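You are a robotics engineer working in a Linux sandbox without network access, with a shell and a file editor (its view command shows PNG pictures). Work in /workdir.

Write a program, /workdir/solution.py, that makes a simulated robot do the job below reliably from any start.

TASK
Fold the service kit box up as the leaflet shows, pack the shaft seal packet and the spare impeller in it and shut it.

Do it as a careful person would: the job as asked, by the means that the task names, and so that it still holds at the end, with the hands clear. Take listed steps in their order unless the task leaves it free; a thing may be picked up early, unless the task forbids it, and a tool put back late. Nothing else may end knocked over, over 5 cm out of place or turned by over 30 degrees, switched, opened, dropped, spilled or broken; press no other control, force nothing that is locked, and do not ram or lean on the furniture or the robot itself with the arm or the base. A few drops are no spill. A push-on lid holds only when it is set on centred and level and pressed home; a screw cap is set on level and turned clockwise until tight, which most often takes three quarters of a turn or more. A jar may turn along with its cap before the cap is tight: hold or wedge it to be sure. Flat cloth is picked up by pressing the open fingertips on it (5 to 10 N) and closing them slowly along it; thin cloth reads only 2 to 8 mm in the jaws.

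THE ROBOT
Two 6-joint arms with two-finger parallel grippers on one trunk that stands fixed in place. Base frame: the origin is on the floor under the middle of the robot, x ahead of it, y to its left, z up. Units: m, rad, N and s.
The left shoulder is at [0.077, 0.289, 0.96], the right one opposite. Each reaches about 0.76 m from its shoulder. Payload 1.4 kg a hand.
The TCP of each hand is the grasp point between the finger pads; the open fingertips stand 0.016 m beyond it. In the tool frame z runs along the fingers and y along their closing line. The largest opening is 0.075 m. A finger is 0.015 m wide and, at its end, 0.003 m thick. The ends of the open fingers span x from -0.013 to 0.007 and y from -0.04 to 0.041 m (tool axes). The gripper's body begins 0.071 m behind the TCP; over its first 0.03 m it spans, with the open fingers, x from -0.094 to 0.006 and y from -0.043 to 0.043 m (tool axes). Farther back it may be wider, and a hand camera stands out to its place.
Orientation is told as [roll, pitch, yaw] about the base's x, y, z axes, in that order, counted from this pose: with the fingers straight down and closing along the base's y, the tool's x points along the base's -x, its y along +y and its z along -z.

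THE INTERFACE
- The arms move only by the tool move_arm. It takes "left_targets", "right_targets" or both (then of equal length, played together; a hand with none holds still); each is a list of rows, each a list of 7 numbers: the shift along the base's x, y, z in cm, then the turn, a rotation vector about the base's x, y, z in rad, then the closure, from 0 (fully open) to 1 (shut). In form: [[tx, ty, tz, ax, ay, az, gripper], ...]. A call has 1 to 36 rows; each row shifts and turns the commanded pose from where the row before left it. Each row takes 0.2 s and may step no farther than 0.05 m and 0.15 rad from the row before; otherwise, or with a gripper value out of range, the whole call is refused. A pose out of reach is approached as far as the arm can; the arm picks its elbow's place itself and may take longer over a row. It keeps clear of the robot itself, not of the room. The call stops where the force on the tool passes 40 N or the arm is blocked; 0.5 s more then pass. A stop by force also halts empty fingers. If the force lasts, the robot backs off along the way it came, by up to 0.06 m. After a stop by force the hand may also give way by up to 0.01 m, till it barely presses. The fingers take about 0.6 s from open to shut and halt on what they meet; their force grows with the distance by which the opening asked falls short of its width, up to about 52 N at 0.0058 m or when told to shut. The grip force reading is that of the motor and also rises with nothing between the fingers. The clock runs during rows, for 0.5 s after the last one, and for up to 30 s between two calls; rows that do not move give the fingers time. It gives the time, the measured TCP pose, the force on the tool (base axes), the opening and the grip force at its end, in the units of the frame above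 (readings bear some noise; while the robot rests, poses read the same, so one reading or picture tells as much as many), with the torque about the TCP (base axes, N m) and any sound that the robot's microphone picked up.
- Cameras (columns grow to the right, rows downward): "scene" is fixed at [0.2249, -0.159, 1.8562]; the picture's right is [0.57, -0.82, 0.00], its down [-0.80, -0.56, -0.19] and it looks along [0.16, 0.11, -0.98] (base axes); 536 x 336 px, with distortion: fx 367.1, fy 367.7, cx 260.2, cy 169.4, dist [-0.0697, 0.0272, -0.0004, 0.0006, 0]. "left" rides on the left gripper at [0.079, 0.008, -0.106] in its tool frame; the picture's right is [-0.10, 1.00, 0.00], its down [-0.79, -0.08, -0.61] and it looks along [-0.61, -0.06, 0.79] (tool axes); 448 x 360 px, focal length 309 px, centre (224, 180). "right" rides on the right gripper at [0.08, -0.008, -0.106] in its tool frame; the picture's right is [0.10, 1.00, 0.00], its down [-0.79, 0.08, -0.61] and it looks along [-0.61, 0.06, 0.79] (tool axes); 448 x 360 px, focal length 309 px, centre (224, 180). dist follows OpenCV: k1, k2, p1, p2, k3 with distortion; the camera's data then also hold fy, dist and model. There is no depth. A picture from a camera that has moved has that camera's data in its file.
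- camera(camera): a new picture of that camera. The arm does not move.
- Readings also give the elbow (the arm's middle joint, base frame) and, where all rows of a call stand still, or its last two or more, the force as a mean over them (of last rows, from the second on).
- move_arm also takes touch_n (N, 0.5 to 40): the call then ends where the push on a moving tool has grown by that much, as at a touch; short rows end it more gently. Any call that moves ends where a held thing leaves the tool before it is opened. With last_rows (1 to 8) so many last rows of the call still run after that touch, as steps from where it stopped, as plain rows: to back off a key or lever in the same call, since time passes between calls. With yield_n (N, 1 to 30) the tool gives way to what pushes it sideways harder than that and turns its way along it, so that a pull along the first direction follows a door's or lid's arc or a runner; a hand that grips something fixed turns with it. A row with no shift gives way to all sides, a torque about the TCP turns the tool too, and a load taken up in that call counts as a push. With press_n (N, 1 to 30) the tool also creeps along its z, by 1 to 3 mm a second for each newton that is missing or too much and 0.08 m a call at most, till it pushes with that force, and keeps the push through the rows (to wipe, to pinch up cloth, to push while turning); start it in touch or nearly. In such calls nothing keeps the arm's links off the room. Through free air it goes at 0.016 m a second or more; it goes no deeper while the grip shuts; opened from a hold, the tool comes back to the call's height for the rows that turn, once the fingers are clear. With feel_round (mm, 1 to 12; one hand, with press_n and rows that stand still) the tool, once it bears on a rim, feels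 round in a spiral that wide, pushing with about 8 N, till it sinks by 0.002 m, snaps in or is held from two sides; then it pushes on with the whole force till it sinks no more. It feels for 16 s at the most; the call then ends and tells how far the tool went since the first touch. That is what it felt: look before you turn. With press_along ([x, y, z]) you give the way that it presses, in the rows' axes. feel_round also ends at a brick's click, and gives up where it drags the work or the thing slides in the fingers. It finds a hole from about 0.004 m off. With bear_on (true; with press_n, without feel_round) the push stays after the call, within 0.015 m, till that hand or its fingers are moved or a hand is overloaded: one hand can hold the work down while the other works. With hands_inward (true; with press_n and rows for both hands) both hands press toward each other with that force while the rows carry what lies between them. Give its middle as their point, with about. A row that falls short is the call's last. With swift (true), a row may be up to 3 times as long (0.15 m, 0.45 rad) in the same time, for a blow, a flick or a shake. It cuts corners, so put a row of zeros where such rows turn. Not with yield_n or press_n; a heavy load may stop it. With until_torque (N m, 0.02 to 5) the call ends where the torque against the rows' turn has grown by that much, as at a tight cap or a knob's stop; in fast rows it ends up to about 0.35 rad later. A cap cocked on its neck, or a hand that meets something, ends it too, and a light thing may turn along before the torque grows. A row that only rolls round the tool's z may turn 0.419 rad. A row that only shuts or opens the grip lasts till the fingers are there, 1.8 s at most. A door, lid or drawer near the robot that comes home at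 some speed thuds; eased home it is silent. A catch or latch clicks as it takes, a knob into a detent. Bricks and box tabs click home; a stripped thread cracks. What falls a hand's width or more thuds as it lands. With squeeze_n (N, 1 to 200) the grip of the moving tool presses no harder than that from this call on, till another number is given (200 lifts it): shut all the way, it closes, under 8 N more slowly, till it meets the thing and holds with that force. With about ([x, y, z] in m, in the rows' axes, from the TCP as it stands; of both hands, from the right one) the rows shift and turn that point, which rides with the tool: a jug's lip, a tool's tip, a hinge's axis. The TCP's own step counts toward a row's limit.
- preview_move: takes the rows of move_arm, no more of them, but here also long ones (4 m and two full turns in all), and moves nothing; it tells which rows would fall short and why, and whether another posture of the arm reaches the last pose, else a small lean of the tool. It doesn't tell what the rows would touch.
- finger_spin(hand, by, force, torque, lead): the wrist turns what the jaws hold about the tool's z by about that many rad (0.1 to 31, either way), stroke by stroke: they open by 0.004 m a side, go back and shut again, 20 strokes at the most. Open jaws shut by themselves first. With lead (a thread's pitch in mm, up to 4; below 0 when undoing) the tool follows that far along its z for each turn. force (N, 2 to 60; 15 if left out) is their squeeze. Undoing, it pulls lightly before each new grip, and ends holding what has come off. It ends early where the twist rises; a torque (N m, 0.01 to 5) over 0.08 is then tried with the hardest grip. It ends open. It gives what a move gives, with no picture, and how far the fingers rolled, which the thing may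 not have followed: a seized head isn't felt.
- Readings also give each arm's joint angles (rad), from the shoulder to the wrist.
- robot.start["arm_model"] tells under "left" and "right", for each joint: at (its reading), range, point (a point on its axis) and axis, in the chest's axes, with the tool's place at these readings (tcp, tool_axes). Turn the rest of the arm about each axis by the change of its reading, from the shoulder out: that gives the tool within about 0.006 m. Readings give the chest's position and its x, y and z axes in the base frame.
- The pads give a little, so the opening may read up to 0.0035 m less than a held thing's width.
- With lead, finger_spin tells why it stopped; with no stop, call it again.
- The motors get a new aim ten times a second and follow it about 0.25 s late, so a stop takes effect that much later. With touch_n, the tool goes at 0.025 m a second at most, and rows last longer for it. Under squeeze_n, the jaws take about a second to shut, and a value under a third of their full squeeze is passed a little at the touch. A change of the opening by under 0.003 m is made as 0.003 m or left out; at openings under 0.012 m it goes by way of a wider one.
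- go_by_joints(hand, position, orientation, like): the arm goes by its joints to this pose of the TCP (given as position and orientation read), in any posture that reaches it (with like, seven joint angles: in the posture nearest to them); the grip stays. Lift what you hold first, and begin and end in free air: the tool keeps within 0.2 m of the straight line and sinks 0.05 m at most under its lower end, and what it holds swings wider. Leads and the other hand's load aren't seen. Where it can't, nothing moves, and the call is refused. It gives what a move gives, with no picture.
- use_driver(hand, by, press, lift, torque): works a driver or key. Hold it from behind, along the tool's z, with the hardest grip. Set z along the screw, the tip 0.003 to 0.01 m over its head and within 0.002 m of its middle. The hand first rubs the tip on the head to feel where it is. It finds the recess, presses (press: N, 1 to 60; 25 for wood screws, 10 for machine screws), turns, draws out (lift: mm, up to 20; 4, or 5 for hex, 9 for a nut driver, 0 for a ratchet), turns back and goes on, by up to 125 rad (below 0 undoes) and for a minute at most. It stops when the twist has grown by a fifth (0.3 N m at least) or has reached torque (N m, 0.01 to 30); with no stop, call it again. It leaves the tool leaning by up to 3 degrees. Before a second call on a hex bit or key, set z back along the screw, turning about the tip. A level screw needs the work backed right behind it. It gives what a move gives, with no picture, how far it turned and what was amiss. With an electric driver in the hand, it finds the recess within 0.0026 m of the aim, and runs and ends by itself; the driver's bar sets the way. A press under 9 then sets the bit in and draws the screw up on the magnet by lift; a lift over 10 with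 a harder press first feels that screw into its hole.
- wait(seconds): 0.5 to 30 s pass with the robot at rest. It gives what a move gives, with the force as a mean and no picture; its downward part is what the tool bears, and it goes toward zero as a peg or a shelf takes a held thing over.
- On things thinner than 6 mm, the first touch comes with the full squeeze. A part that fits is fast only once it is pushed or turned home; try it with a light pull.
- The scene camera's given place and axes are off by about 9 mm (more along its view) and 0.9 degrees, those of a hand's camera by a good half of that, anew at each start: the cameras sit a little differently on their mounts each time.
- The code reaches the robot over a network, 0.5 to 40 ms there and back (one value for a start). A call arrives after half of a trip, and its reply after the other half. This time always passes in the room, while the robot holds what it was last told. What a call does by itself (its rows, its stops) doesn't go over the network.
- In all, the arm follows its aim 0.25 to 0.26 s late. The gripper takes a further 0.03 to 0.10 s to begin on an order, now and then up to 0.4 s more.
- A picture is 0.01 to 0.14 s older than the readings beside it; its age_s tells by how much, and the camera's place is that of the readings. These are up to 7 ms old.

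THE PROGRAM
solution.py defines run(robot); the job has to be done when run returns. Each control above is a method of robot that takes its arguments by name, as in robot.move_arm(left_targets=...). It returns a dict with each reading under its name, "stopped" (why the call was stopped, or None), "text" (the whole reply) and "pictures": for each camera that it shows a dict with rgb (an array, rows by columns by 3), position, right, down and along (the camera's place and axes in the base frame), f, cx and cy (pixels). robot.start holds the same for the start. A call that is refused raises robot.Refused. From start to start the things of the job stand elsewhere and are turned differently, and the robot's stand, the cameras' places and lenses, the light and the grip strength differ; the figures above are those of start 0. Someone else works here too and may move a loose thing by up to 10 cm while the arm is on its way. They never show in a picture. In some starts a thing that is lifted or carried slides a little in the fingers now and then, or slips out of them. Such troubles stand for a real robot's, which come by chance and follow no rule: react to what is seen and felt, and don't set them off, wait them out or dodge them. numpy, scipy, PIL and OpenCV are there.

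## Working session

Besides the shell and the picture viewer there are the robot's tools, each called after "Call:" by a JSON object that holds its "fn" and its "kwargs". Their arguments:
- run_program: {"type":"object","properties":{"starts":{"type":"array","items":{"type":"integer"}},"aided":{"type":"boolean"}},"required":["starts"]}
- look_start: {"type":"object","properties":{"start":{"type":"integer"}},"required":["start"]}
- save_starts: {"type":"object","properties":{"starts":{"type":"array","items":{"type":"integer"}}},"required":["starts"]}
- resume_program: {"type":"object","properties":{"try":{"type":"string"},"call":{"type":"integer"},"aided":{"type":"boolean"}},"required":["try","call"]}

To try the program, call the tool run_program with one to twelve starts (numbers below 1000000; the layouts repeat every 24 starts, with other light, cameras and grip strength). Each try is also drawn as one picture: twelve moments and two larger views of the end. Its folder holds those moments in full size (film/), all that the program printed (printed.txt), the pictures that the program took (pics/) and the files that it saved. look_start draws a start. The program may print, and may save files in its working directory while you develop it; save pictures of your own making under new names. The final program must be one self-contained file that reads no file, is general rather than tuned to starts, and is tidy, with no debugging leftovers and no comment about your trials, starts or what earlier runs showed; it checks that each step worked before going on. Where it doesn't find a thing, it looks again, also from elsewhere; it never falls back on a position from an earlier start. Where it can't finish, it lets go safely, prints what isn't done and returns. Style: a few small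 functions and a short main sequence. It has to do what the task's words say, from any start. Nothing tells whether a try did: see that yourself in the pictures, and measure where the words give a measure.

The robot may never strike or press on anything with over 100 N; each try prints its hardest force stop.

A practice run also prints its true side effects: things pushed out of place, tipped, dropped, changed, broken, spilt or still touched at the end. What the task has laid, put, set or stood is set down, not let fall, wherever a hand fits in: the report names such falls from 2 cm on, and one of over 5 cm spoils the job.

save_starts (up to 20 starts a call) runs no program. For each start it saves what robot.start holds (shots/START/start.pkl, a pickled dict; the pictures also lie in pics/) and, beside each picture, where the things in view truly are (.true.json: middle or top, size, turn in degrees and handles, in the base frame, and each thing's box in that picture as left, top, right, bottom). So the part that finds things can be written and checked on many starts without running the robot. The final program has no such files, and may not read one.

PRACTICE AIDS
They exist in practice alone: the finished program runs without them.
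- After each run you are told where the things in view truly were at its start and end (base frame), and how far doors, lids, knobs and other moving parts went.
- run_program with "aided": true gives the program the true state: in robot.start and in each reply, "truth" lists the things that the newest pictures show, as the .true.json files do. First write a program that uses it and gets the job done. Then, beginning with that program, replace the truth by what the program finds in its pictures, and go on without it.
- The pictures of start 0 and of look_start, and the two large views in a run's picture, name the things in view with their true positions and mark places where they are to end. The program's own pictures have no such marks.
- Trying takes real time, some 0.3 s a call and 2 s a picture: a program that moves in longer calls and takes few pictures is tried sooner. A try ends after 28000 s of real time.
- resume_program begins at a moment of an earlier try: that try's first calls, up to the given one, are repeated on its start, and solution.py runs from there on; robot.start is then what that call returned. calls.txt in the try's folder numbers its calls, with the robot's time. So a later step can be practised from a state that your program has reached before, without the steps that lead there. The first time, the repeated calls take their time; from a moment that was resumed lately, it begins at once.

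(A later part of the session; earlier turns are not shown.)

```bash
cd /workdir; cat dev/p3.py
```

```text
from p2 import *
from collections import namedtuple
from itertools import product
from scipy.spatial.distance import cdist
HOLD = 18

# ---------------------------------------------------------------- choosing postures

# balls that cover an open hand, from its TCP: fingers, body, wrist, camera; then two for the forearm
BALLS = np.array([[0, 38, 6], [0, -38, 6], [-28, 38, -50], [-28, -38, -50], [-44, 0, -100], [-44, 0, -166],
                  [85, 0, -120], [25, 0, -110]], float)
RADII = vec(10, 10, 42, 42, 62, 70, 30, 28, 68, 55)
READY = {"left": vec(300, 330, 930), "right": vec(300, -330, 930)}


def other(name):
    return HANDS[name == "left"]


def rate(rig, name, tips, axes, force, opening=OPEN):
    """How well an arm follows each path (1 is comfortable, below 0 impossible), and where its balls pass.

    The robot's own guards watch the commanded posture, which a press leads far beyond the true one: both count.
    """
    shoulder = rig.arms[name].shoulder
    joints, margin = rig.joints_for(name, tips, axes)
    tcp, R, joint_axes, points = chain(shoulder, joints)
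    lever = np.cross(joint_axes, (tcp + R @ TIP)[..., None, :] - points)
    lag = np.sum(lever * (force @ rig.axes.T)[..., None, :], -1) / STIFFNESS
    margin = np.min([margin, 0.03 + np.minimum(joints + lag - JOINT_LOW, JOINT_HIGH - joints - lag).min(-1),
                     5 * (0.25 - np.abs(lag).max(-1))], 0)
    joints = np.concatenate([joints, joints + lag], -2)
    tcp, R, _, points = chain(shoulder, joints)
    spread = np.tile(np.broadcast_to(opening / OPEN, len(force)), 2)[:, None, None] * Y + X + Z
    balls = np.concatenate([tcp[..., None, :] + spread * BALLS @ R.swapaxes(-1, -2), points[..., 3:4, :],
                            0.6 * points[..., 3:4, :] + 0.4 * points[..., 2:3, :]], -2)
    x, z = balls[..., :8, 0], balls[..., :8, 2]
    trunk = np.hypot(np.maximum(x - 140, 0), np.maximum(np.abs(z - 843) - 53, 0)) - np.clip(RADII[:8], 30, 58)
    camera = z[..., :margin.shape[-1], 6].min(-1) - TABLE - 45
    worst = np.min([margin.min(-1) / 0.15, trunk.min((-1, -2)) / 20, camera / 20], 0)
    return np.minimum(worst, 1) - 0.1 * np.abs(joints[..., 5]).max(-1), balls


def clearance(points, tips, axes, opening):
    """Distance from a hand in each pose to the nearest of the points."""
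    local = np.einsum("...ki,...ij->...kj", points - tips[..., None, :], axes)
    x, y, back = local[..., 0], np.abs(local[..., 1]) - opening / 2, -local[..., 2]
    fingers = np.max([-back, x - 7, (-x - 6 - 1.1 * back) / 1.5, -x - 96, (y - 3 - 0.5 * back) / 1.1, y - 58], 0)
    return np.minimum(fingers, np.linalg.norm(local + TIP - BALLS[6], axis=-1) - 35).min(-1)


def postures(leans, step):
    """Tool axes with the fingers leaning in all directions and the camera on all sides, and their lean."""
    choices = list(product(leans, range(0, 360, step), range(0, 360, step)))
    return np.array([leaning(toward, lean) @ upright(side) for lean, toward, side in choices]), np.array(choices)[:, 0]


def level_postures(leans, step):
    """Tool axes with both fingertips at one height, and their lean."""
    choices = list(product(leans, range(0, 360, step)))
    return np.array([leaning(side, lean) @ upright(side) for lean, side in choices]), np.abs(choices)[:, 0]


PUSH_AXES, PUSH_LEAN = postures((8, 18, 28, 38), 30)


def panel_frame(rig, name, **angles):
    """Rotation and shift of a panel in the box frame, with some creases set to other angles."""
    values = [angles.get(n, rig.belief.angle(n)) for n in NAMES]
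    rotations, shifts = fold_up(np.zeros(3), 0, values)[:2]
    return (rotations, shifts) if name is None else (rotations[NAMES.index(name)], shifts[NAMES.index(name)])


def raised_card(rig, *states):
    """Outline points of the card that stand above the table, now and in the states to come."""
    points = []
    for angles in ({},) + states:
        rotations, shifts = panel_frame(rig, None, **angles)
        points.append((np.einsum("nij,nj->ni", rotations[EDGE_PANEL], EDGE_POINT) + shifts[EDGE_PANEL])[::3])
    points = np.concatenate(points)
    return np.r_[points[points[:, 2] > 12], [-1000 * Z]]


class Holds:
    """Ways for one hand to keep the box still: fingertip places, tool axes, costs, and the force it presses with."""

    def __init__(self, tips, axes, cost, press):
        self.tips, self.axes, self.cost, self.press = tips, axes, cost, press


def pins(rig, places, *states):
    """Both fingertips of the open hand press the card down."""
    axes, lean = level_postures(range(-30, 31, 10), 15)
    tips, axes, lean = np.repeat(places, len(axes), 0), np.tile(axes, (len(places), 1, 1)), np.tile(lean, len(places))
    room = clearance(raised_card(rig, *states), tips, axes, OPEN)
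    return Holds(tips + 6 * np.abs(axes[:, 2, :1]) * Z, axes, lean / 150 + np.maximum(1.5 - room / 6, 0), HOLD)


def grips(rig):
    """The jaws take a raised side wall from above."""
    choices = list(product((1, -1), (-45, -25, -5, 15, 35, 50), (90, 270), (-20, -10, 0, 10, 20, 30)))
    tips = np.array([vec(m * SIDE, y, 26) for m, y, _, _ in choices])
    axes = np.array([leaning(side, -lean) @ upright(side) for _, _, side, lean in choices])
    card = raised_card(rig)
    room = clearance(card[np.abs(card[:, 0]) < SIDE - 8], tips, axes, OPEN)
    return Holds(tips, axes, np.array([abs(lean) / 150 for *_, lean in choices]) + np.maximum(2 - room / 5, 0), 0)


def best_of(scores, places, count):
    """The highest scores in each neighbourhood of places."""
    group = np.unique(np.round(places / 20), axis=0, return_inverse=True)[1].ravel()
    order = np.argsort(-scores)
    return np.concatenate([order[group[order] == g][:count] for g in range(group.max() + 1)])


def share_out(rig, tips, axes, force, opening, cost, holds):
    """Pick the working hand and one of its paths, and the other hand's hold."""
    best = (-np.inf,)
    for name in HANDS:
        work, a = rate(rig, name, tips, axes, force, opening)
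        hold, b = rate(rig, other(name), holds.tips[:, None] + [0 * Z, 70 * Z], np.stack([holds.axes] * 2, 1),
                       np.array([-holds.press * Z, 0 * Z]))
        work, hold = work - cost, hold - holds.cost
        shortlist = best_of(hold, holds.tips, 30)
        for i in sorted(best_of(work, tips[:, 1], 20), key=lambda i: -work[i]):
            twist = np.abs(np.cross(tips[i] - holds.tips[shortlist, None], force)[..., 2]).max(-1) * (holds.press > 0)
            total = work[i] + hold[shortlist] - np.maximum(twist - 250, 0) / 100
            j, total = shortlist[total > best[0]], total[total > best[0]]
            if len(j):
                gap = cdist(b[j, ::2].reshape(-1, 3), a[i].reshape(-1, 3)).reshape(len(j), 2, len(RADII), -1, len(RADII))
                gap = (gap.min((1, 3)) - RADII - RADII[:, None]).min((1, 2))
                total += np.minimum(gap / 12 - 2.5, 0)
                k = total.argmax()
                best = max(best, (total[k], name, i, j[k], (work[i], hold[j[k]], gap[k])))
    return best


# ---------------------------------------------------------------- holding and moving the box

def withdraw(rig, *names):
    """Let go, lift the hands off and take them to their own sides."""
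    for name in names:
        arm = rig.arms[name]
        if arm.width == 0:
            arm.width = 40
            rig.stay(name, 4)
            rig.play()
        rig.to(name, force=np.zeros(3))
        arm.point = TIP
        p = rig.at(name, commanded=True)[0]
        rig.to(name, p + max(0, 100 - p[2]) * Z, speed=100)
        rig.travel(name, (READY[name] - rig.origin) @ rig.axes, rig.axes.T @ leaning(0, 15) @ upright(180), width=OPEN)
        rig.play()
        if name in rig.adrift:
            rig.resync(name)


def approach(rig, name, tip, axes):
    rig.arms[name].point = TIP
    rig.travel(name, tip, axes, width=OPEN)
    rig.stay(name)
    rig.play()
    return rig.look(name)


def take_hold(rig, name, holds, j):
    place = holds.tips[j]
    seen = approach(rig, name, place + 80 * Z, holds.axes[j])
    if holds.press:
        rig.to(name, place + 14 * Z, speed=100)
        rig.to(name, place, speed=25)
        rig.to(name, force=-holds.press * Z)
    else:
        rig.to(name, place, speed=100)
        rig.stay(name)
        rig.to(name, width=25, speed=30)
        rig.stay(name, 2)
        rig.arms[name].width = 0
        rig.stay(name, 6)
    rig.play(squeeze_n=25)
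    rig.debug(f"hold {seen:.2f}", name)


def slide_box(rig, centre, yaw, holds):
    """Take hold of the box and slide it over the table to another place."""
    shift, twist = (vec(*centre, rig.origin[2]) - rig.origin) @ rig.axes, yaw - rig.belief.x[3]
    stages = [(0, 70), (0, 0), (0.5, 0), (1, 0), (1, 70)]
    tips = np.stack([holds.tips @ turn(Z, u * twist).T + u * shift + up * Z for u, up in stages], 1)
    axes = np.stack([turn(Z, u * twist) @ holds.axes for u, _ in stages], 1)
    force = np.array([-holds.press * Z * (up == 0) for _, up in stages])
    scores = {name: rate(rig, name, tips, axes, force)[0] - holds.cost for name in HANDS}
    name = max(HANDS, key=lambda n: scores[n].max())
    j = scores[name].argmax()
    print("slide", name, scores[name][j], holds.tips[j])
    take_hold(rig, name, holds, j)
    p0, R0 = rig.at(name)
    count = int(max(np.linalg.norm(tips[j, 3] - tips[j, 1]) / 10, abs(twist) / 3)) + 1
    drag = 0.33 * holds.press * unit(tips[j, 3] - tips[j, 1] + 1e-6)
    for u in np.arange(1, count + 1) / count:
        T = turn(Z, u * twist)
        rig.to(name, T @ holds.tips[j] + u * shift + 2 * Z * (holds.press == 0), T @ holds.axes[j], force=drag - holds.press * Z)
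    rig.to(name, force=-holds.press * Z)
    rig.play()
    rig.debug("slid", name)
    p1, R1 = rig.at(name)
    turned = logm(R1 @ R0.T)[2] / DEG
    rig.belief.x[:2] += (rig.axes @ (p1 - turn(Z, turned) @ p0))[:2]
    rig.belief.x[3] += turned
    rig.belief.loosen(8, 4)
    rig.use_box_frame()
    rig.arms[name].width = max(rig.arms[name].width, 40)
    rig.stay(name, 4)
    rig.play()
    rig.to(name, force=np.zeros(3))
    rig.to(name, rig.at(name, commanded=True)[0] + 90 * Z, speed=100)
    rig.stay(name)
    rig.play()
    print("look", round(rig.look(name), 2))
    withdraw(rig, name)


DRAG_PLACES = np.array([[x, y, CARD] for x in (-60, 0, 60) for y in (-160, -105, -50, 0, 50, 105, 160, 240)]
                       + [[x, y, CARD] for x in (-112, 112) for y in (-50, 0, 50)])


def drag_blank(rig, centre, yaw, press=9):
    """Slide and turn the flat blank under the fingertips of both hands."""
    shift, twist = (vec(*centre, rig.origin[2]) - rig.origin) @ rig.axes, yaw - rig.belief.x[3]

    def moved(places, u):
        return places @ turn(Z, u * twist).T + u * shift

    stages = [(0, 70), (0, 0), (0.5, 0), (1, 0), (1, 70)]
    axes, lean = postures((5, 15, 25), 45)
    tips = np.stack([moved(DRAG_PLACES, u) + up * Z for u, up in stages], 1)
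    force = np.array([-press * Z * (up == 0) for _, up in stages])
    scores, balls, picks = [], [], []
    for name in HANDS:
        score, passed = rate(rig, name, np.repeat(tips[:, None], len(axes), 1),
                             np.broadcast_to(axes[:, None], (len(tips), len(axes), 5, 3, 3)), force, 0)
        picks.append((score - lean / 100).argmax(1))
        scores.append((score - lean / 100).max(1))
        balls.append(passed[np.arange(len(tips)), picks[-1]])
    gap = (np.linalg.norm(balls[0][:, None, :, :, None] - balls[1][:, :, None], axis=-1) - RADII - RADII[:, None]).min((2, 3, 4))
    total = (scores[0][:, None] + scores[1] + np.minimum(gap / 12 - 3, 0)
             + np.minimum(cdist(DRAG_PLACES, DRAG_PLACES) / 300, 1))
    pair = np.unravel_index(total.argmax(), total.shape)
    print("drag", total[pair], DRAG_PLACES[list(pair)].ravel(), gap[pair])
    places = dict(zip(HANDS, DRAG_PLACES[list(pair)]))
    for name, i, pick in zip(HANDS, pair, picks):
        approach(rig, name, places[name] + 70 * Z, axes[pick[i]])
    for name, place in places.items():
        rig.to(name, place + 14 * Z, width=1)
        rig.to(name, place, speed=25)
        rig.to(name, force=-press * Z)
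    rig.play()
    before = np.array([rig.at(name)[0] for name in HANDS])
    count = int(max(np.linalg.norm(moved(p, 1) - p) for p in before) / 10) + 1
    for u in np.arange(1, count + 1) / count:
        for name, place in zip(HANDS, before):
            drag = 0.35 * press * unit(moved(place, u + 0.01) - moved(place, u) + 1e-9)
            rig.to(name, moved(place, u), force=drag - press * Z, speed=200)
    for name in HANDS:
        rig.stay(name, 2)
    rig.play()
    after = np.array([rig.at(name)[0] for name in HANDS])
    rig.debug(f"dragged {(after - moved(before, 1)).ravel()}")
    for name in HANDS:
        rig.to(name, force=-press * Z)
        rig.to(name, force=np.zeros(3))
        rig.to(name, rig.at(name, commanded=True)[0] + 70 * Z, speed=100)
        rig.to(name, width=OPEN)
        rig.stay(name, 4)
    rig.play()
    turned = np.angle(complex(*(after[0] - after[1])[:2]) / complex(*(before[0] - before[1])[:2]), deg=True)
    rig.belief.place_box(rig.origin + rig.axes @ (after - before @ turn(Z, turned).T).mean(0), rig.belief.x[3] + turned)
    print("looks", [round(rig.look(name), 2) for name in HANDS])
    withdraw(rig, *HANDS)


# ---------------------------------------------------------------- folding

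# where a point of the hand is to be, the tool axes, the jaws' opening, that point, the way it pushes, and its force
Station = namedtuple("Station", "place axes opening point normal force")


def team_up(rig, choices, route, cost, holds):
    """Hold the box with one hand and bring the other over the start of the best route. Returns hand and choice."""
    routes = [route(*choice) for choice in choices]
    routes = [[r[0]._replace(place=r[0].place + 70 * Z, opening=OPEN, force=0 * Z)] + r for r in routes]
    tips = np.array([[s.place + s.axes @ (TIP - s.point) for s in r] for r in routes])
    axes = np.array([[s.axes for s in r] for r in routes])
    score, name, i, j, parts = share_out(rig, tips, axes, np.array([s.force for s in routes[0]]),
                                         np.array([s.opening for s in routes[0]]), np.array(cost), holds)
    print(name, np.array(parts), choices[i], "hold", holds.tips[j], holds.axes[j, :, 2] * 10, holds.axes[j, :, 0] * 10)
    take_hold(rig, other(name), holds, j)
    rig.belief.loosen(2, 1.5)
    print("look", round(approach(rig, name, tips[i, 0], axes[i, 0]), 2))
    return name, choices[i]


def sweep(rig, name, stations, rows_held=15):
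    """Carry a panel through the stations.

    The soft arm only keeps to the path if it is led by the panel's resistance, so that push is corrected on the way.
    """
    more = np.zeros(3)
    for k, s in enumerate(stations + stations[-1:] * 2):
        rig.arms[name].point = s.point
        rig.to(name, s.place, s.axes, (s.force + more) * (k > 0), s.opening, speed=40)
        rig.stay(name)
        rig.play()
        error = (s.place - rig.at(name)[0]) * (k > 0)
        more = more + (error / vec(11, 11, 8) if s.normal is None else error @ s.normal * s.normal / 10)
        more *= min(1, 3 / max(np.linalg.norm(more), 1e-6))
        rig.debug(f"swept {s.place} {more}", name)
    rig.stay(name, rows_held)
    rig.play()
    rig.debug("held", name)


def back_off(rig, name, stations):
    for s in stations[::-1]:
        rig.arms[name].point = s.point
        rig.to(name, s.place, s.axes, 0 * Z, s.opening)


def set_after(held):
    """The angle to which a crease springs back."""
    return 0.635 * held - 6


def jaws_across(out, side, lean, tilt):
    """Tool axes with the jaws closing across a crease; the fingers lean along it and tilt toward the free edge."""
    along = np.cross(out, Z)
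    return turn(along, tilt) @ turn(out, lean) @ upright(np.arctan2(along[1], along[0]) / DEG + side)


def finger(out, axes, opening):
    """The fingertip that lies farther along `out`, in the tool frame."""
    return TIP + np.sign(out @ axes[:, 1]) * opening / 2 * Y


# a point on its crease, the direction to its free edge, its length, the force that bends it there, places along it
Flap = namedtuple("Flap", "crease out length bend slides")
FLAPS = {"flap": Flap(FLAP * Y, Y, 44.7, 4.2, (-35, 0, 35)),
         "front": Flap(-END * Y, -Y, 109.2, 2.3, (-12, 0, 12)), "top": Flap(-129.6 * Y, -Y, 56.2, 4, (-12, 0, 12))}
for _m, _tag in ((1, "+"), (-1, "-")):
    FLAPS["side" + _tag] = Flap(_m * SIDE * X, _m * X, 53.5, 3.7, (-40, -20, 0, 20, 40))
    FLAPS["wing" + _tag] = Flap(_m * WING * X + 215 * Y, _m * X, 45.5, 3.7, (-15, 0, 15))
EDGE_PUSH = 8.3


def hook_choices(flap):
    """Places along the crease, sides for the camera, leans and tilts, with their costs."""
    choices = list(product(flap.slides, (0, 180), range(-24, 25, 6), (-8, -18, -28)))
    return choices, [(lean / 35) ** 2 + abs(slide) / 300 + tilt / 100 for slide, _, lean, tilt in choices]


def hook_route(flap, angles, slide, side, lean, tilt):
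    """The outer finger at the flat flap's edge, and then behind the flap at each of the angles."""
    crease, out, length, bend, _ = flap
    crease = crease + slide * np.abs(np.cross(out, Z)) + 6 * abs(np.sin(lean * DEG)) * Z
    axes = jaws_across(out, side, lean, -7)
    stations = [Station(crease + length * out, axes, OPEN, finger(out, axes, OPEN), -out, -3 * Z - EDGE_PUSH * out)]
    for angle in angles:
        now, opening = np.interp(angle, (70, 125), (-7, tilt)), np.interp(angle, (60, 100), (OPEN, 26))
        T, axes = turn(np.cross(out, Z), angle), jaws_across(out, side, lean, now)
        place = T @ ((length - 13) * out - (CARD / 2 + 13 / np.tan(min(angle - now, 90) * DEG)) * Z)
        place[2] = max(4, place[2] + CARD / 2)
        stations.append(Station(crease + place, axes, opening, finger(out, axes, opening), T @ Z if angle < 50 else None,
                                bend * T @ (Z - np.interp(angle, (35, 70), (1, 0)) * out)))
    return stations


def lift_edge(rig, name, flap, edge, axes):
    """Press a finger's pad against a flat flap's edge and carry the edge up by friction. Tells whether it came."""
    holder, out = other(name), flap.out
    held, press = rig.arms[holder].force @ rig.axes, min(EDGE_PUSH, 3 * flap.bend)
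    rig.to(name, edge + 9 * out + 16 * Z, axes, speed=100)
    rig.stay(name)
    rig.to(name, edge + 9 * out, speed=25)
    rig.to(name, force=-4 * Z)
    rig.to(name, edge, force=-4 * Z - 6 * out, speed=15)
    rig.to(holder, force=held + 2 * out)
    rig.stay(name, 2)
    rig.play()
    rig.debug("at edge", name)
    crease = rig.at(name)[0] * [1, 1, 0] + edge[2] * Z - flap.length * out
    rig.to(name, force=-2 * Z - press * out)
    rig.to(holder, force=held + (press - 4.5) * out)
    for angle in np.r_[0:21:1.5, 21:40:3]:
        T = turn(np.cross(out, Z), angle)
        rig.to(name, crease + flap.length * T @ out, force=T @ (flap.bend * min(0.08 + angle / 16.5, 1) * Z - press * out))
    rig.stay(name, 15)
    rig.play()
    rig.debug("lifted", name)
    came = np.linalg.norm(rig.at(name)[0] - rig.at(name, commanded=True)[0]) < 4.6 * press
    rig.to(name, force=np.zeros(3))
    rig.to(holder, force=held)
    rig.to(name, crease + (flap.length + 12) * out + 38 * Z)
    return came


def lift_flap(rig, name, flap, choice):
    """Raise a flat flap's edge far enough for a finger to get behind it."""
    edge, = hook_route(flap, (), *choice)
    rig.arms[name].point = edge.point
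    if not any(lift_edge(rig, name, flap, edge.place, jaws_across(flap.out, *choice[1:3], tilt))
               for tilt in (-7, -4, -10, -6, -3, -12)):
        raise Stuck("a flap could not be lifted")
    rig.to(name, edge.place + 12 * flap.out + 5 * Z, edge.axes)
    rig.play(); rig.debug("released", name)


def fold_flap(rig, panel, holds, over):
    """Lift a flap's edge, hook the finger behind it, carry it past upright and hold it till the crease has set."""
    flap = FLAPS[panel]
    choices, cost = hook_choices(flap)
    name, choice = team_up(rig, choices, lambda *c: hook_route(flap, (60, 100, over), *c), cost, holds)
    lift_flap(rig, name, flap, choice)
    stations = hook_route(flap, np.linspace(15, over, 13), *choice)[1:]
    sweep(rig, name, stations)
    back_off(rig, name, stations[5:])
    withdraw(rig, name, other(name))
    rig.belief.loosen(3, 1)
    rig.belief.expect(panel, set_after(over), 6)


BASE_PLACES = np.array([[x, y, CARD] for x in range(-40, 41, 20) for y in range(-60, 61, 20)])
LID_PLACES = np.array([[x, y, CARD] for x in (-45, -20, 0, 20, 45) for y in (170, 190, 210, 230)])

# the shut fingers up to 22 mm above their tips
SHUT_TIP = np.array([[x - 1.1 * up * (x < 0), y + np.sign(y) * 0.35 * up, -up] for x in (-6, 6) for y in (-3, 3) for up in (0, 22)])


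def fold_ear(rig, m, n, holds, over=141):
    """Push an ear in with the shut fingers and hold it till its crease has set."""
    panel = ("front" if n < 0 else "back") + " ear" + "+-"[m < 0]
    frames = [panel_frame(rig, panel, **{panel: a}) for a in np.linspace(rig.belief.angle(panel) - 18, over, 13)]
    places = np.array([R @ vec(m * 113, n * (EAR + 46), 0) + t for R, t in frames])
    normals = np.array([R[:, 2] for R, _ in frames])
    bulk = np.einsum("aij,kj,si->ask", PUSH_AXES, SHUT_TIP, normals).max(2)

    def route(i, step=4):
        return [Station(places[k] - bulk[i, k] * normals[k], PUSH_AXES[i], 1, TIP, normals[k], 1.5 * normals[k])
                for k in range(0, 13, step)]

    name, (i,) = team_up(rig, [(i,) for i in range(len(PUSH_AXES))], route, PUSH_LEAN / 50 + bulk.max(1) / 25, holds)
    rig.jaws(name, 1)
    sweep(rig, name, route(i, 1))
    back_off(rig, name, route(i, 1)[5:])
    withdraw(rig, name, other(name))
    rig.belief.loosen(3, 1)
    rig.belief.expect(panel, set_after(over), 8)


def raise_front(rig, holds):
    """Crease the front wall's top well, then take the inner wall in the jaws and draw the front wall up by it."""
    def creasing(angles, *choice):
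        return [s._replace(normal=None, force=np.interp(angle, (20, 60), (1, 4)) * turn(-X, max(angle, 90)) @ Z)
                for s, angle in zip(hook_route(FLAPS["top"], angles, *choice)[1:], angles)]

    def drawing(fronts, slide, side, lean, tilt):
        stations = []
        for front in fronts:
            slope = np.interp(front, (30, 55), (85, 98))
            R, t = panel_frame(rig, "inner", front=front, top=slope - front, inner=0)
            normal = turn(-X, front) @ Z
            stations.append(Station(R @ vec(slide, -158, CARD / 2) + t, jaws_across(-Y, side, lean, slope - 90), 0, TIP,
                                    None, 3 * normal * (front > 0)))
        return stations

    choices, cost = hook_choices(FLAPS["top"])
    name, choice = team_up(rig, choices, lambda *c: hook_route(FLAPS["top"], (60, 130), *c) + drawing((0, 55), *c), cost, holds)
    lift_flap(rig, name, FLAPS["front"], choice)
    stations = creasing(np.linspace(20, 132, 13), *choice)
    sweep(rig, name, stations)
    back_off(rig, name, [s._replace(opening=30) for s in stations[6:]])
    stations = drawing(np.linspace(0, 55, 9), *choice)
    back_off(rig, name, [stations[0]._replace(opening=30)])
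    rig.jaws(name, 0)
    rig.play(squeeze_n=25)
    rig.debug("gripped", name)
    sweep(rig, name, stations)
    rig.to(name, force=0 * Z)
    rig.jaws(name, 50)
    rig.play()
    withdraw(rig, name, other(name))
    rig.belief.loosen(3, 1)
    rig.belief.expect("front", set_after(55), 6)
    rig.belief.expect("top", 65, 8)


FRONT_HOLDS = np.array([[x, y, CARD] for x in (-25, 0, 25) for y in (15, 30, 45, 55)])
RAISE_HOLDS = np.array([[x, y, CARD] for x in (-25, 0, 25) for y in (10, 25, 40)])
# the angles of the front wall, its top and its inner wall; how far along that the finger pushes; how hard ahead and down
ROLL = [(15, 65, 0, 14, 0, 0), (28, 65, 0, 14, 0, 0), (40, 67, 0, 14, 1, 0), (50, 70, 0, 14, 2, 1), (60, 72, 0, 14, 2.5, 1.5),
        (70, 75, 0, 14, 3, 2), (80, 78, 0, 14, 3, 2.5), (88, 80, 0, 16, 3, 3), (90, 80, 0, 24, 3, 3), (90, 80, 3, 32, 3, 4),
        (90, 82, 8, 39, 3, 5), (90, 85, 13, 40, 2, 6), (90, 85, 20, 40, 1, 7), (90, 85, 28, 40, 1, 7), (90, 85, 36, 40, 0, 7),
        (90, 85, 43, 40, 0, 7), (90, 85, 50, 40, 0, 7)]


def roll_front(rig, holds):
    """Push the front wall upright, roll its inner wall over the ears and squeeze the two together till the tabs click."""
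    def route(slide, side, lean, tilt, steps=[ROLL[k] for k in (0, 7, 11, -1)]):
        stations = []
        for front, top, inner, radius, ahead, down in steps:
            R, t = panel_frame(rig, "inner", front=front, top=top, inner=inner)
            place, normal = R @ vec(slide, -136.5 - radius, 0) + t, R[:, 2]
            axes = jaws_across(-Y, side, lean, -np.interp(top + inner, (90, 140), (tilt, 0)))
            opening = np.interp(top + inner, (100, 125), (58, place[1] + END + 6))
            back = np.array([[0, 0, 0], [0, 3, 0], [0, 7.5, -13]]) * [1, np.sign(axes[1, 1]), 1] @ axes.T
            stations.append(Station(place - (back @ normal).max() * normal, axes, opening, finger(Y, axes, opening),
                                    None, vec(0, ahead, -down)))
        return stations

    choices = list(product((-15, 0, 15), (0, 180), range(-24, 25, 6), (-10, 0, 10, 20)))
    name, choice = team_up(rig, choices, route, [(lean / 35) ** 2 + abs(slide) / 300 - tilt / 50
                                                 for slide, _, lean, tilt in choices], holds)
    rig.jaws(name, 58)
    sweep(rig, name, route(*choice, ROLL), 2)
    for squeeze in (10, 25, 50):
        rig.jaws(name, 0)
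        rig.stay(name, 5)
        rig.play(squeeze_n=squeeze)
        rig.debug("pinched", name)
    withdraw(rig, name, other(name))
    rig.belief.loosen(3, 1)
    for panel in ("front", "top", "inner", "front ear+", "front ear-", "side+", "side-"):
        rig.belief.expect(panel, 90, 2)
```

```bash
cd /workdir; cat dev/p1b.py; cat dev/devkit.py; cat dev/dry.py; cat dev/last.sh; cat dev/scan.py; ls runs | tail -8
```

```text
from p1 import *


# ---------------------------------------------------------------- the table seen from above

CELL = 4.0
GRID = np.stack([*np.meshgrid(np.arange(0, 1000, CELL), np.arange(-600, 720, CELL), indexing="ij"),
                 np.full((250, 330), TABLE)], -1)


def cells(points):
    """Column and row in the grid."""
    return ((points[..., :2] - GRID[0, 0, :2]) / CELL)[..., ::-1]


def disc(radius):
    return cv2.getStructuringElement(cv2.MORPH_ELLIPSE, (2 * int(radius) + 1,) * 2)


def grown(mask, radius):
    return cv2.dilate(mask.astype(np.uint8), disc(radius)) > 0


def blobs(mask, smallest_radius):
    """The connected parts of a mask, largest first, without what is thin."""
    count, labels, stats, _ = cv2.connectedComponentsWithStats(
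        cv2.morphologyEx(mask.astype(np.uint8), cv2.MORPH_OPEN, disc(smallest_radius)))
    return [labels == 1 + i for i in np.argsort(-stats[1:, cv2.CC_STAT_AREA])[:12]]


def filled(mask):
    """The convex hull of a mask."""
    hull = np.zeros(mask.shape, np.uint8)
    if mask.any():
        cv2.fillConvexPoly(hull, cv2.convexHull(cv2.findNonZero(mask.astype(np.uint8))), 1)
    return hull > 0


def distance_to(mask):
    return CELL * cv2.distanceTransform((~mask).astype(np.uint8), cv2.DIST_L2, 5)


def tones(view):
    """Warmth (red over blue) and lightness of every pixel, as logarithms."""
    level = np.log(gaussian_filter(view.rgb, (0.7, 0.7, 0)) + 4)
    return level[..., 0] - level[..., 2], level.mean(2)


def table_tone(warmth, lightness):
    """Warmth and lightness of the table, which is the coolest large and bright area."""
    bright = lightness > np.percentile(lightness, 90) - 0.6
    counts, edges = np.histogram(warmth[bright], np.arange(-0.6, 1, 0.01))
    counts = gaussian_filter(counts.astype(float), 1.5)
    peaks = (counts >= np.roll(counts, 1)) & (counts >= np.roll(counts, -1)) & (counts > 0.3 * counts.max())
    tone = edges[peaks.argmax()] + 0.005
    return tone, np.median(lightness[bright & (np.abs(warmth - tone) < 0.03)])


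def silhouette(eye, origin, yaw, angles):
    """The grid cells that the box hides from a camera."""
    mask = np.zeros(GRID.shape[:2], np.uint8)
    for R, t, (corners, _, _) in zip(*fold_up(origin, yaw, angles)[:2], OUTLINES):
        ray = np.c_[corners, np.full(len(corners), CARD)] @ R.T + t - eye
        spots = cells(eye + ray * (TABLE - eye[2]) / np.minimum(ray[:, 2:], -1))
        cv2.fillConvexPoly(mask, np.round(16 * spots).astype(np.int32), 1, shift=4)
    return mask > 0


class Overview:
    """A picture laid out on the table's plane."""

    def __init__(self, view, arms, tone=None):
        self.eye = view.position
        uv = view.project(GRID)
        hidden = covered(view, [hull for arm in arms for hull in hand_hulls(arm)], 4)
        self.seen = (sample(hidden.astype(np.float32), uv, 1) < 0.5) & ((GRID - self.eye) @ view.axes[:, 2] > 30)
        warmth, lightness = (sample(image, uv) for image in tones(view))
        ahead = self.seen & (GRID[..., 0] > 300) & (GRID[..., 0] < 750) & (np.abs(GRID[..., 1]) < 400)
        self.tone = tone or table_tone(warmth[ahead], lightness[ahead])
        self.warmth, self.lightness = warmth - self.tone[0], lightness - self.tone[1]

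    def find_box(self, origin, yaws, angles):
        """The place and yaw at which the box's silhouette covers the most card, and how much of it agrees."""
        card = (np.clip((self.warmth - 0.33) / 0.1, -1, 1) * self.seen * (self.lightness > -1.2)).astype(np.float32)
        card[self.seen & (self.lightness <= -1.2)] = -0.3
        column, row = np.round(cells(origin)).astype(int)
        origin, best = GRID[row, column], (-np.inf,)
        for yaw in yaws:
            shape = silhouette(self.eye, origin, yaw, angles)
            kernel = 2 * shape.astype(np.float32) - grown(shape, 4)
            rows, columns = np.nonzero(kernel)
            top, left = min(rows.min(), row), min(columns.min(), column)
            response = cv2.filter2D(card, -1, kernel[top:rows.max() + 1, left:columns.max() + 1],
                                    anchor=(int(column - left), int(row - top)), borderType=cv2.BORDER_CONSTANT)
            at = np.unravel_index(response.argmax(), response.shape)
            best = max(best, (response[at], yaw, at))
        place = GRID[best[2]]
        shape = silhouette(self.eye, place, best[1], angles) & self.seen
        return place, best[1], np.sum(card[shape] > 0) / max(shape.sum(), 800)

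    def find_furniture(self, box):
        """The table's top and the standing leaflet, given the cells that the box hides."""
        lit = self.seen & (self.lightness > -0.6)
        bare = blobs(lit & (np.abs(self.warmth) < 0.06) | box, 3)
        cream = blobs(lit & (self.warmth > 0.08) & ~grown(box, 5) & filled(bare[0] | (GRID[..., 0] > 600)), 3)
        return filled(bare[0] & ~box), filled(cream[0]) if cream and cream[0].sum() > 600 else np.zeros_like(box)

    def find_items(self, allowed):
        """The middles of the blue packet and of the brass impeller, where they are seen."""
        found = {}
        for name, mask, area, height in (("packet", self.warmth < -0.1, 70 * 50, 18),
                                         ("impeller", self.warmth > 0.07, np.pi * 27 ** 2, 16)):
            mask = cv2.morphologyEx((mask & self.seen & allowed).astype(np.uint8), cv2.MORPH_CLOSE, disc(2))
            parts = [b for b in blobs(mask, 3) if 0.4 < b.sum() * CELL ** 2 / area < 3]
            if parts:
                part = min(parts, key=lambda b: abs(np.log(b.sum() * CELL ** 2 / area / 1.3)) + 2 - 2 * b.sum() / filled(b).sum())
                ray = GRID[part].mean(0) - self.eye
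                found[name] = (self.eye + ray * (1 + height / 2 / ray[2])) * [1, 1, 0] + TABLE * Z
        return found
import sys,os,pickle,glob,time,numpy as np,cv2
np.set_printoptions(precision=1,suppress=True,linewidth=220)
SHORT={'left side':'side-','right side':'side+','left front ear':'front ear-','right front ear':'front ear+','left back ear':'back ear-','right back ear':'back ear+',
 'front wall':'front','wall top':'top','inner wall':'inner','back wall':'back','lid':'lid','lid flap':'flap','left lid wing':'wing-','right lid wing':'wing+'}
AB={'side-':'s-','side+':'s+','front ear-':'fe-','front ear+':'fe+','back ear-':'be-','back ear+':'be+','front':'fr','top':'tp','inner':'in','back':'bk','lid':'ld','flap':'fl','wing-':'w-','wing+':'w+'}
class Spy:
    "wraps the robot: counts calls, keeps the truth"
    def __init__(s,robot):
        s.r=robot; s.start=robot.start; s.Refused=robot.Refused; s.T={}; s.n=0; s.pics=[]; s.take(robot.start)
    def take(s,r):
        if 'clock' in r: s.clock=r['clock']
        if 'left_position' in r: s.last=r
        t=r.get('truth',[]); t=t if isinstance(t,list) else t['things']
        for x in t: n=x['name'].replace('service kit box ',''); s.T[SHORT.get(n,n)]=x
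    def __getattr__(s,k):
        f=getattr(s.r,k)
        def g(**kw):
            r=f(**kw); s.n+=1; s.take(r)
            if k!='preview_move':
                odd=[l for l in r['text'].split('\n') if l and not l.startswith(('stops so far','left_','right_','clock','chest','left joints','right joints'))]
                if odd and k!='camera': print('   !',s.n,str(odd)[:300])
            if k=='camera': s.pics.append(dict(n=s.n,cam=kw['camera'],pic=r['pictures'][kw['camera']],r={a:b for a,b in s.last.items() if a.startswith(('left_','right_'))},T=dict(s.T)))
            return r
        return g
    def ang(s,n): return s.T[n]['now']
    def box(s): b=s.T['service kit box']; return np.array(b['centre'])*1000,b['yaw']
def show(rig,tag,hands='',est=False):
    s=rig.robot; o=[f'{s.n} {tag}']
    for h,a in rig.arms.items():
        if h[0] in hands: o.append(f"{h[0]}:"+'%.0f,%.0f,%.0f'%tuple(rig.at(h)[0])+' P%.0f,%.0f,%.0f'%tuple(rig.push(h))+f" w{a.opening:.1f} g{s.last[h+'_grasp_force']:.0f}")
    if 'service kit box' in s.T:
        c,y=s.box(); b=np.r_[c,y,s.T['service kit box']['tilt']]; old=s.__dict__.setdefault('old',{})
        if est or np.abs(b-old.get('b',0)).max()>2.5: o.append(f"box{c.round().astype(int)} {y:.0f} t{b[4]:.0f}"); old['b']=b
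        for n,t in s.T.items():
            if 'now' in t and (abs(t['now']-old.get(n,0))>1 or est and abs(t['now'])>1.5): o.append(f"{AB[n]}={t['now']:.0f}"); old[n]=t['now']
    if est: o.append(f"| est{rig.belief.x[:4]} "+' '.join(f"{AB[n]}={rig.belief.angle(n):.0f}" for n in AB if abs(rig.belief.angle(n))>0.9))
    print(*o)
def key(r): return f"{r['clock']:.1f}_"+'_'.join(f'{v:.3f}' for v in list(r['left_position'])+list(r['right_position']))
def staged(robot,Rig,stages):
    "runs the stages; after each one a checkpoint is saved, which a resumed run picks up"
    sys.stdout=open('log.txt','w',buffering=1)
    spy=Spy(robot); first=0; rig=None
    if robot.start['clock']>0:
        best=None
        for f in glob.glob('/workdir/dev/ck/*.key'):
            v=np.loadtxt(f); d=abs(v[0]-spy.clock)*0.003+np.abs(v[1:]-np.r_[spy.last['left_position'],spy.last['right_position']]).sum()
            if best is None or d<best[0]: best=(d,f)
        print('resume',best); rig,name,spy.T,spy.n=pickle.load(open(best[1][:-4]+'.pkl','rb')); rig.robot=spy; spy.take(robot.start); rig.note(robot.start)
        for h,a in rig.arms.items(): a.cal=rig.belief.x[rig.belief.CAL[h]]
        first=[f.__name__ for f in stages].index(name)+1
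    else: rig=Rig(spy)
    try:
        for f in stages[first:]:
            f(rig); spy.take(spy.wait(seconds=0.5)); show(rig,'== '+f.__name__,est=True)
            rig.robot=None; p=f"/workdir/dev/ck/{os.path.basename(os.getcwd())}_{f.__name__}"
            pickle.dump((rig,f.__name__,spy.T,spy.n),open(p+'.pkl','wb')); rig.robot=spy
            np.savetxt(p+'.key',np.r_[spy.clock,spy.last['left_position'],spy.last['right_position']])
    except Exception:
        import traceback; print(traceback.format_exc()[-1500:]); show(rig,'failed','lr',True)
    pickle.dump(spy.pics,open('pics.pkl','wb'))
"dry run: python3 dev/dry.py CHECKPOINT stage... ; arms follow their aims exactly"
import sys; sys.path.insert(0,'/workdir/dev'); sys.path.insert(0,'/workdir')
import solution as S, pickle, collections, time
from solution import *
class Fake:
    n=0; clock=0; T={}; last=collections.defaultdict(lambda:9.0)
    def ang(s,n): return 0
    def box(s): return np.zeros(3),0
def play(g,**o):
    for h,r in g.rows.items():
        r=np.array(r)
        if len(r):
            a,b=np.linalg.norm(r[:,:3],axis=1).max(),np.linalg.norm(r[:,3:6],axis=1).max()
            if a>5 or b>0.15: print('  ROW TOO LONG',h,a,b)
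        arm=g.arms[h]; arm.joints=arm.aim; arm.opening=arm.width if arm.width>0 else 60
    def bl(arm):
        tcp,R,_,p=chain(arm.shoulder,arm.sent); return np.r_[tcp+BALLS*[1,arm.opening/75,1]@R.T,p[3:4],0.6*p[3:4]+0.4*p[2:3]]
    gap=(cdist(*map(bl,g.arms.values()))-RADII-RADII[:,None]).min()
    if gap<15: print('  GAP',round(gap))
    g.rows={h:[] for h in HANDS}; g.grip={h:9 for h in HANDS}
Rig.play=play; Rig.picture=lambda g,c:None; Rig.look=lambda g,h:1; Rig.debug=lambda *a:None; S.trueang=S.truebox=lambda g:None; S.show=lambda *a,**k:None
g=pickle.load(open('/workdir/dev/ck/'+sys.argv[1]+'.pkl','rb'))[0]; g.robot=Fake()
for h,a in g.arms.items(): a.cal=g.belief.x[g.belief.CAL[h]]
for n in sys.argv[2:]:
    t=time.time(); getattr(S,n)(g); print('==',n,round(time.time()-t,1))
#!/bin/bash
# prints log of newest run and makes a mosaic of its pictures
cd /workdir; R=$(ls -d runs/*/ | sort -V | tail -1); echo $R
cat $R/log.txt 2>/dev/null | grep -v "^    \|^  File\|^resume\|^Traceback\|stops so far.: [0-9]*.\]" | cut -c1-260 | tail -${4:-80}
python3 dev/mos.py dev/out/m.png ${1:-4} ${2:-0.9} rot $(ls $R/pics/*.png | grep -v /000_ | tail -${3:-12})
"python3 dev/scan.py OP angles x,y,yaw ... : plan scores"
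import sys; sys.path.insert(0,'/workdir/dev'); sys.path.insert(0,'/workdir')
import solution as S, p3, pickle
from solution import *
class Done(Exception): pass
real=share_out
def team(*a):
    r=real(*a); raise Done('%5.2f %s %s'%(r[0],r[1][0],np.array(r[4][:3]).round(1)))
p3.share_out=team
g=pickle.load(open('/workdir/dev/ck/030_start21_calib.pkl','rb'))[0]
for kv in sys.argv[2].split(','):
    if '=' in kv: k,v=kv.split('='); g.belief.expect(k.replace('_',' '),float(v),1)
for p in sys.argv[3:]:
    x,y,yaw=map(float,p.split(',')); g.belief.x[:2]=x,y; g.belief.x[3]=yaw; g.use_box_frame(); o=[]
    for op in sys.argv[1].split(','):
        try: getattr(S,op)(g)
        except Done as e: o.append(str(e))
    print(p,*o,sep=' | ',flush=True)
066_start21
067_start21
068_start21
069_start21
070_start21
071_start21
072_start21
073_start21
```

View /workdir/start0/pics/000_scene.png

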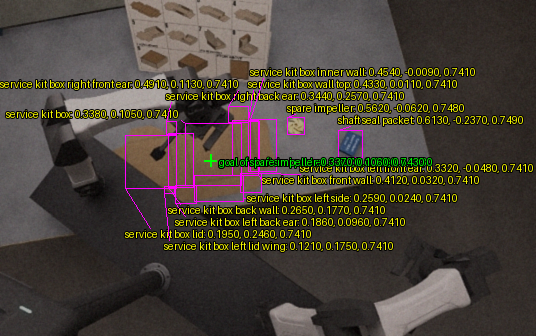

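```bash
cd /workdir; tail -32 runs/070_start21/log.txt | cut -c1-170; echo; tail -32 runs/071_start21/log.txt | cut -c1-170; grep -n "ROLL" -A45 dev/p3_071.py | sed -n 1,60p
```

```text
resume (np.float64(0.0005000000000000004), '/workdir/dev/ck/069_start21_front.key')
right [ 0.9  0.6 22.6] z [ 4.1  3.1 -8.6] x [-9.1  1.4 -3.8] hold [25. 55.  6.] [ 1.3 -4.8 -8.7] [-2.2  8.4 -5. ]
183 hold 0.99 l:20,60,3 P1,0,-19 w75.0 g0 box[402  99 741] 36 t0 fe-=81 s-=82 in=1 tp=29 fr=36 be-=-7 s+=82 fe+=85
look 0.84
roll (-15, 0, 24, 20)
186 swept [ -15.  -165.3   18. ] 2.0 r:-14,-165,23 P1,0,-1 w57.8 g0
187 swept [ -15.  -150.3   53. ] 1.2 r:-12,-143,56 P-1,0,0 w58.0 g0 fr=38
188 swept [ -15.  -120.5   79.4] 1.1 r:-14,-119,78 P0,1,-1 w57.8 g0 tp=31 fr=51
189 swept [-15.  -81.1  90.4] 1.4 r:-14,-84,87 P-0,2,-0 w57.8 g0 fe-=86 s-=80 in=3 tp=36 fr=74
190 swept [-15.  -64.   95.3] 0.3 r:-17,-55,90 P-1,2,0 w57.8 g0 fe-=92 in=4 tp=38 fr=89 fe+=92
191 swept [-15.  -45.8  89.5] 0.3 r:-19,-41,83 P-0,2,-3 w57.8 g0 fe-=99 in=8 tp=48 fr=92 fe+=99
192 swept [-15.  -35.   73.9] 0.3 r:-19,-35,68 P0,2,-6 w58.0 g0 in=35 tp=44
193 swept [-15.  -32.   63.1] 0.3 r:-19,-36,59 P2,2,-9 w58.0 g0 fe-=97 s-=82 in=52 tp=41
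194 swept [-15.  -31.7  52.7] 0.4 r:-19,-37,53 P2,2,-10 w58.0 g0 fe-=96 in=67 tp=36 fe+=96
195 swept [-15.  -33.9  42.7] 0.3 r:-19,-33,37 P1,0,-7 w52.3 g0 fe-=93 s-=84 in=83 tp=40 s+=84 fe+=93
196 swept [-15.  -38.3  33.5] 0.3 r:-19,-36,23 P-1,-1,-4 w44.5 g0 fe-=89 in=92 tp=41 fr=88 fe+=89
197 swept [-15.  -41.3  29.4] 0.3 r:-19,-40,20 P-0,-0,-5 w41.0 g2 in=98
198 swept [-15.  -41.3  29.4] 0.3 r:-19,-39,17 P-1,-1,-4 w40.7 g2 s-=85 tp=42 s+=85
199 held r:-19,-40,17 P-1,-1,-4 w40.7 g1
201 pinched r:-19,-43,14 P-2,-0,-2 w32.9 g7 in=107
203 pinched r:-19,-50,12 P-2,1,-1 w12.1 g8 s-=87 in=123 tp=54 fr=90 s+=88
205 pinched r:-19,-52,12 P-2,1,-1 w8.5 g44 in=122 tp=58
210 == roll box[403  98 741] 36 t0 fe-=83 s-=84 in=69 tp=31 fr=51 be-=-7 s+=82 fe+=86 | est[404.9  89.5 744.6  35.6] s-=84 s+=82 fe-=83 fe+=86 be-=-7 fr=51 tp=31 in=69

resume (np.float64(0.0005000000000000004), '/workdir/dev/ck/069_start21_front.key')
right [ 1.2  0.8 15.6] z [ 2.1  3.3 -9.2] x [-9.8  0.7 -2. ] hold [ 0. 55.  6.] [ 1.3 -4.8 -8.7] [-2.2  8.4 -5. ]
183 hold 0.99 l:-4,61,3 P0,0,-19 w74.9 g0 box[402  99 741] 36 t0 fe-=81 s-=82 in=1 tp=29 fr=36 be-=-7 s+=82 fe+=85
look 0.87
roll (-15, 0, 12, 20)
186 swept [ -15.  -151.8   27.1] 0.0 r:-14,-150,26 P-0,-0,0 w58.0 g0
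187 swept [ -15.  -129.4   58.5] -0.8 r:-15,-122,59 P-0,0,1 w57.8 g0 tp=30 fr=47
188 swept [-15.  -94.6  73.2] -1.0 r:-14,-93,71 P0,2,-1 w57.8 g0 fe-=85 s-=80 tp=35 fr=69
189 swept [-15.  -67.3  73.5] -1.5 r:-14,-64,71 P-0,2,-2 w57.8 g0 fe-=97 in=3 tp=40 fr=91 fe+=96
190 swept [-15.  -59.3  66.5] -1.6 r:-15,-59,66 P0,5,-9 w57.8 g0 fe-=100 in=10 tp=48 fe+=102
191 swept [-15.  -56.2  59.5] -1.0 r:-15,-60,64 P1,3,-15 w58.0 g0 in=12 tp=50
192 swept [-15.  -55.6  54. ] -0.2 r:-15,-60,62 P1,2,-17 w58.1 g1 s-=82 in=14 tp=53 fe+=100
193 swept [-15.  -55.6  54. ] 0.5 r:-15,-60,60 P1,1,-17 w58.1 g1 fe-=102 s-=83 in=13 tp=59 fe+=102
194 swept [-15.  -39.7  55. ] 1.2 r:-15,-58,61 P2,4,-14 w57.8 g0 tp=61
195 swept [-15.  -30.4  47.6] 2.4 r:-15,-56,60 P2,6,-17 w57.7 g0 in=15 tp=62 s+=84
196 swept [-15. -34.  37.] 2.5 r:-15,-56,58 P3,5,-20 w50.1 g0 fe-=103 s-=84 tp=66 fe+=103
197 swept [-15.  -40.4  27.9] 2.5 r:-15,-56,56 P4,4,-21 w41.5 g0 s-=86 in=16 tp=71 s+=86
198 swept [-15.  -40.4  27.9] 2.5 r:-15,-56,56 P4,4,-21 w41.5 g0 tp=73
199 swept [-15.  -40.4  27.9] 2.5 r:-15,-56,56 P4,3,-21 w41.5 g0
200 held r:-15,-56,55 P4,3,-21 w41.5 g0 tp=75 s+=87
202 pinched r:-15,-46,48 P3,2,-17 w17.9 g10 fe-=92 s-=91 in=19 tp=99 s+=91 fe+=93
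204 pinched r:-14,-47,47 P3,2,-17 w14.7 g21 in=31 fe+=92
206 pinched r:-14,-49,47 P3,2,-17 w10.3 g44 fe-=90 in=59 fe+=91
211 == roll box[403  98 741] 36 t0 fe-=83 s-=84 in=31 tp=97 fr=52 be-=-7 s+=82 fe+=86 | est[406.5  88.4 744.6  35.5] s-=84 s+=82 fe-=83 fe+=86 be-=-7 fr=52 tp=97 in=31
447:ROLL = [(30, 0, 0, 18, 0), (42, 0, 0, 17, 1), (52, 10, 0, 16, 2), (62, 20, 0, 15, 2.5), (72, 25, 0, 14, 3), (82, 30, 0, 14, 3.5),
448-        (90, 35, 0, 14, 5), (90, 45, 5, 14, 9), (90, 55, 8, 14, 11), (90, 65, 8, 14, 12), (90, 75, 8, 14, 13),
449-        (90, 85, 8, 14, 14), (90, 90, 8, 14, 15), (90, 90, 8, 14, 15), (90, 90, 8, 14, 15), (90, 85, 8, 22, 10), (90, 85, 8, 30, 8),
450-        (90, 85, 10, 38, 7), (90, 85, 18, 40, 7), (90, 85, 26, 40, 7), (90, 85, 34, 40, 7), (90, 85, 42, 40, 7), (90, 85, 50, 40, 7)]
451-
452-
453-def roll_front(rig, holds):
454-    """Raise the front wall, roll its inner wall over the ears and squeeze the two together till the tabs click."""
455-    def path(slide, side, lean, tilt, steps):
456-        stations = []
457-        for front, top, inner, radius, push in steps:
458-            R, t = panel_frame(rig, "inner", front=front, top=top, inner=inner)
459-            place, normal = R @ vec(slide, -136.5 - radius, 0) + t, R[:, 2]
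460-            axes = jaws_across(-Y, side, lean, -np.interp(top + inner, (60, 140), (tilt, 0)))
461-            opening = np.interp(top + inner, (100, 125), (58, place[1] + END + 6))
462-            back = np.array([[0, 0, 0], [0, 3, 0], [0, 7.5, -13]]) * [1, np.sign(axes[1, 1]), 1] @ axes.T
463-            pressing = normal if top + inner <= 90 else -Z
464-            stations.append((place - (back @ normal).max() * normal, axes, opening, finger(Y, axes, opening), pressing, push * pressing))
465-        return stations
466-
467-    choices = list(product((-15, 0, 15), (0, 180), range(-24, 25, 6), (-10, 0, 10, 20)))
468:    paths = [path(*choice, [ROLL[k] for k in (0, 8, 12, -1)]) for choice in choices]
469-    tips = np.array([[place + R @ (TIP - point) for place, R, _, point, *_ in stations] for stations in paths])
470-    axes = np.array([[station[1] for station in stations] for stations in paths])
471-    name, i = team_up(rig, np.concatenate([tips[:, :1] + 60 * Z, tips], 1), axes[:, [0, 0, 1, 2, 3]],
472-                      np.array([0 * Z] + [station[5] for station in paths[0]]), vec(OPEN, 58, 58, 58, 40),
473-                      np.array([(lean / 35) ** 2 + abs(slide) / 300 - tilt / 50 for slide, _, lean, tilt in choices]), holds)
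474-    print("roll", choices[i])
475-    rig.jaws(name, 58)
476:    sweep(rig, name, 0, path(*choices[i], ROLL), 2)
477-    for squeeze in (10, 25, 50):
478-        rig.jaws(name, 0)
479-        rig.stay(name, 5)
480-        rig.play(squeeze_n=squeeze)
481-        rig.debug("pinched", name)
482-    withdraw(rig, name, other(name))
483-    rig.belief.loosen(3, 1)
484-    for panel in ("front", "top", "inner", "front ear+", "front ear-", "side+", "side-"):
485-        rig.belief.expect(panel, 90, 2)
```

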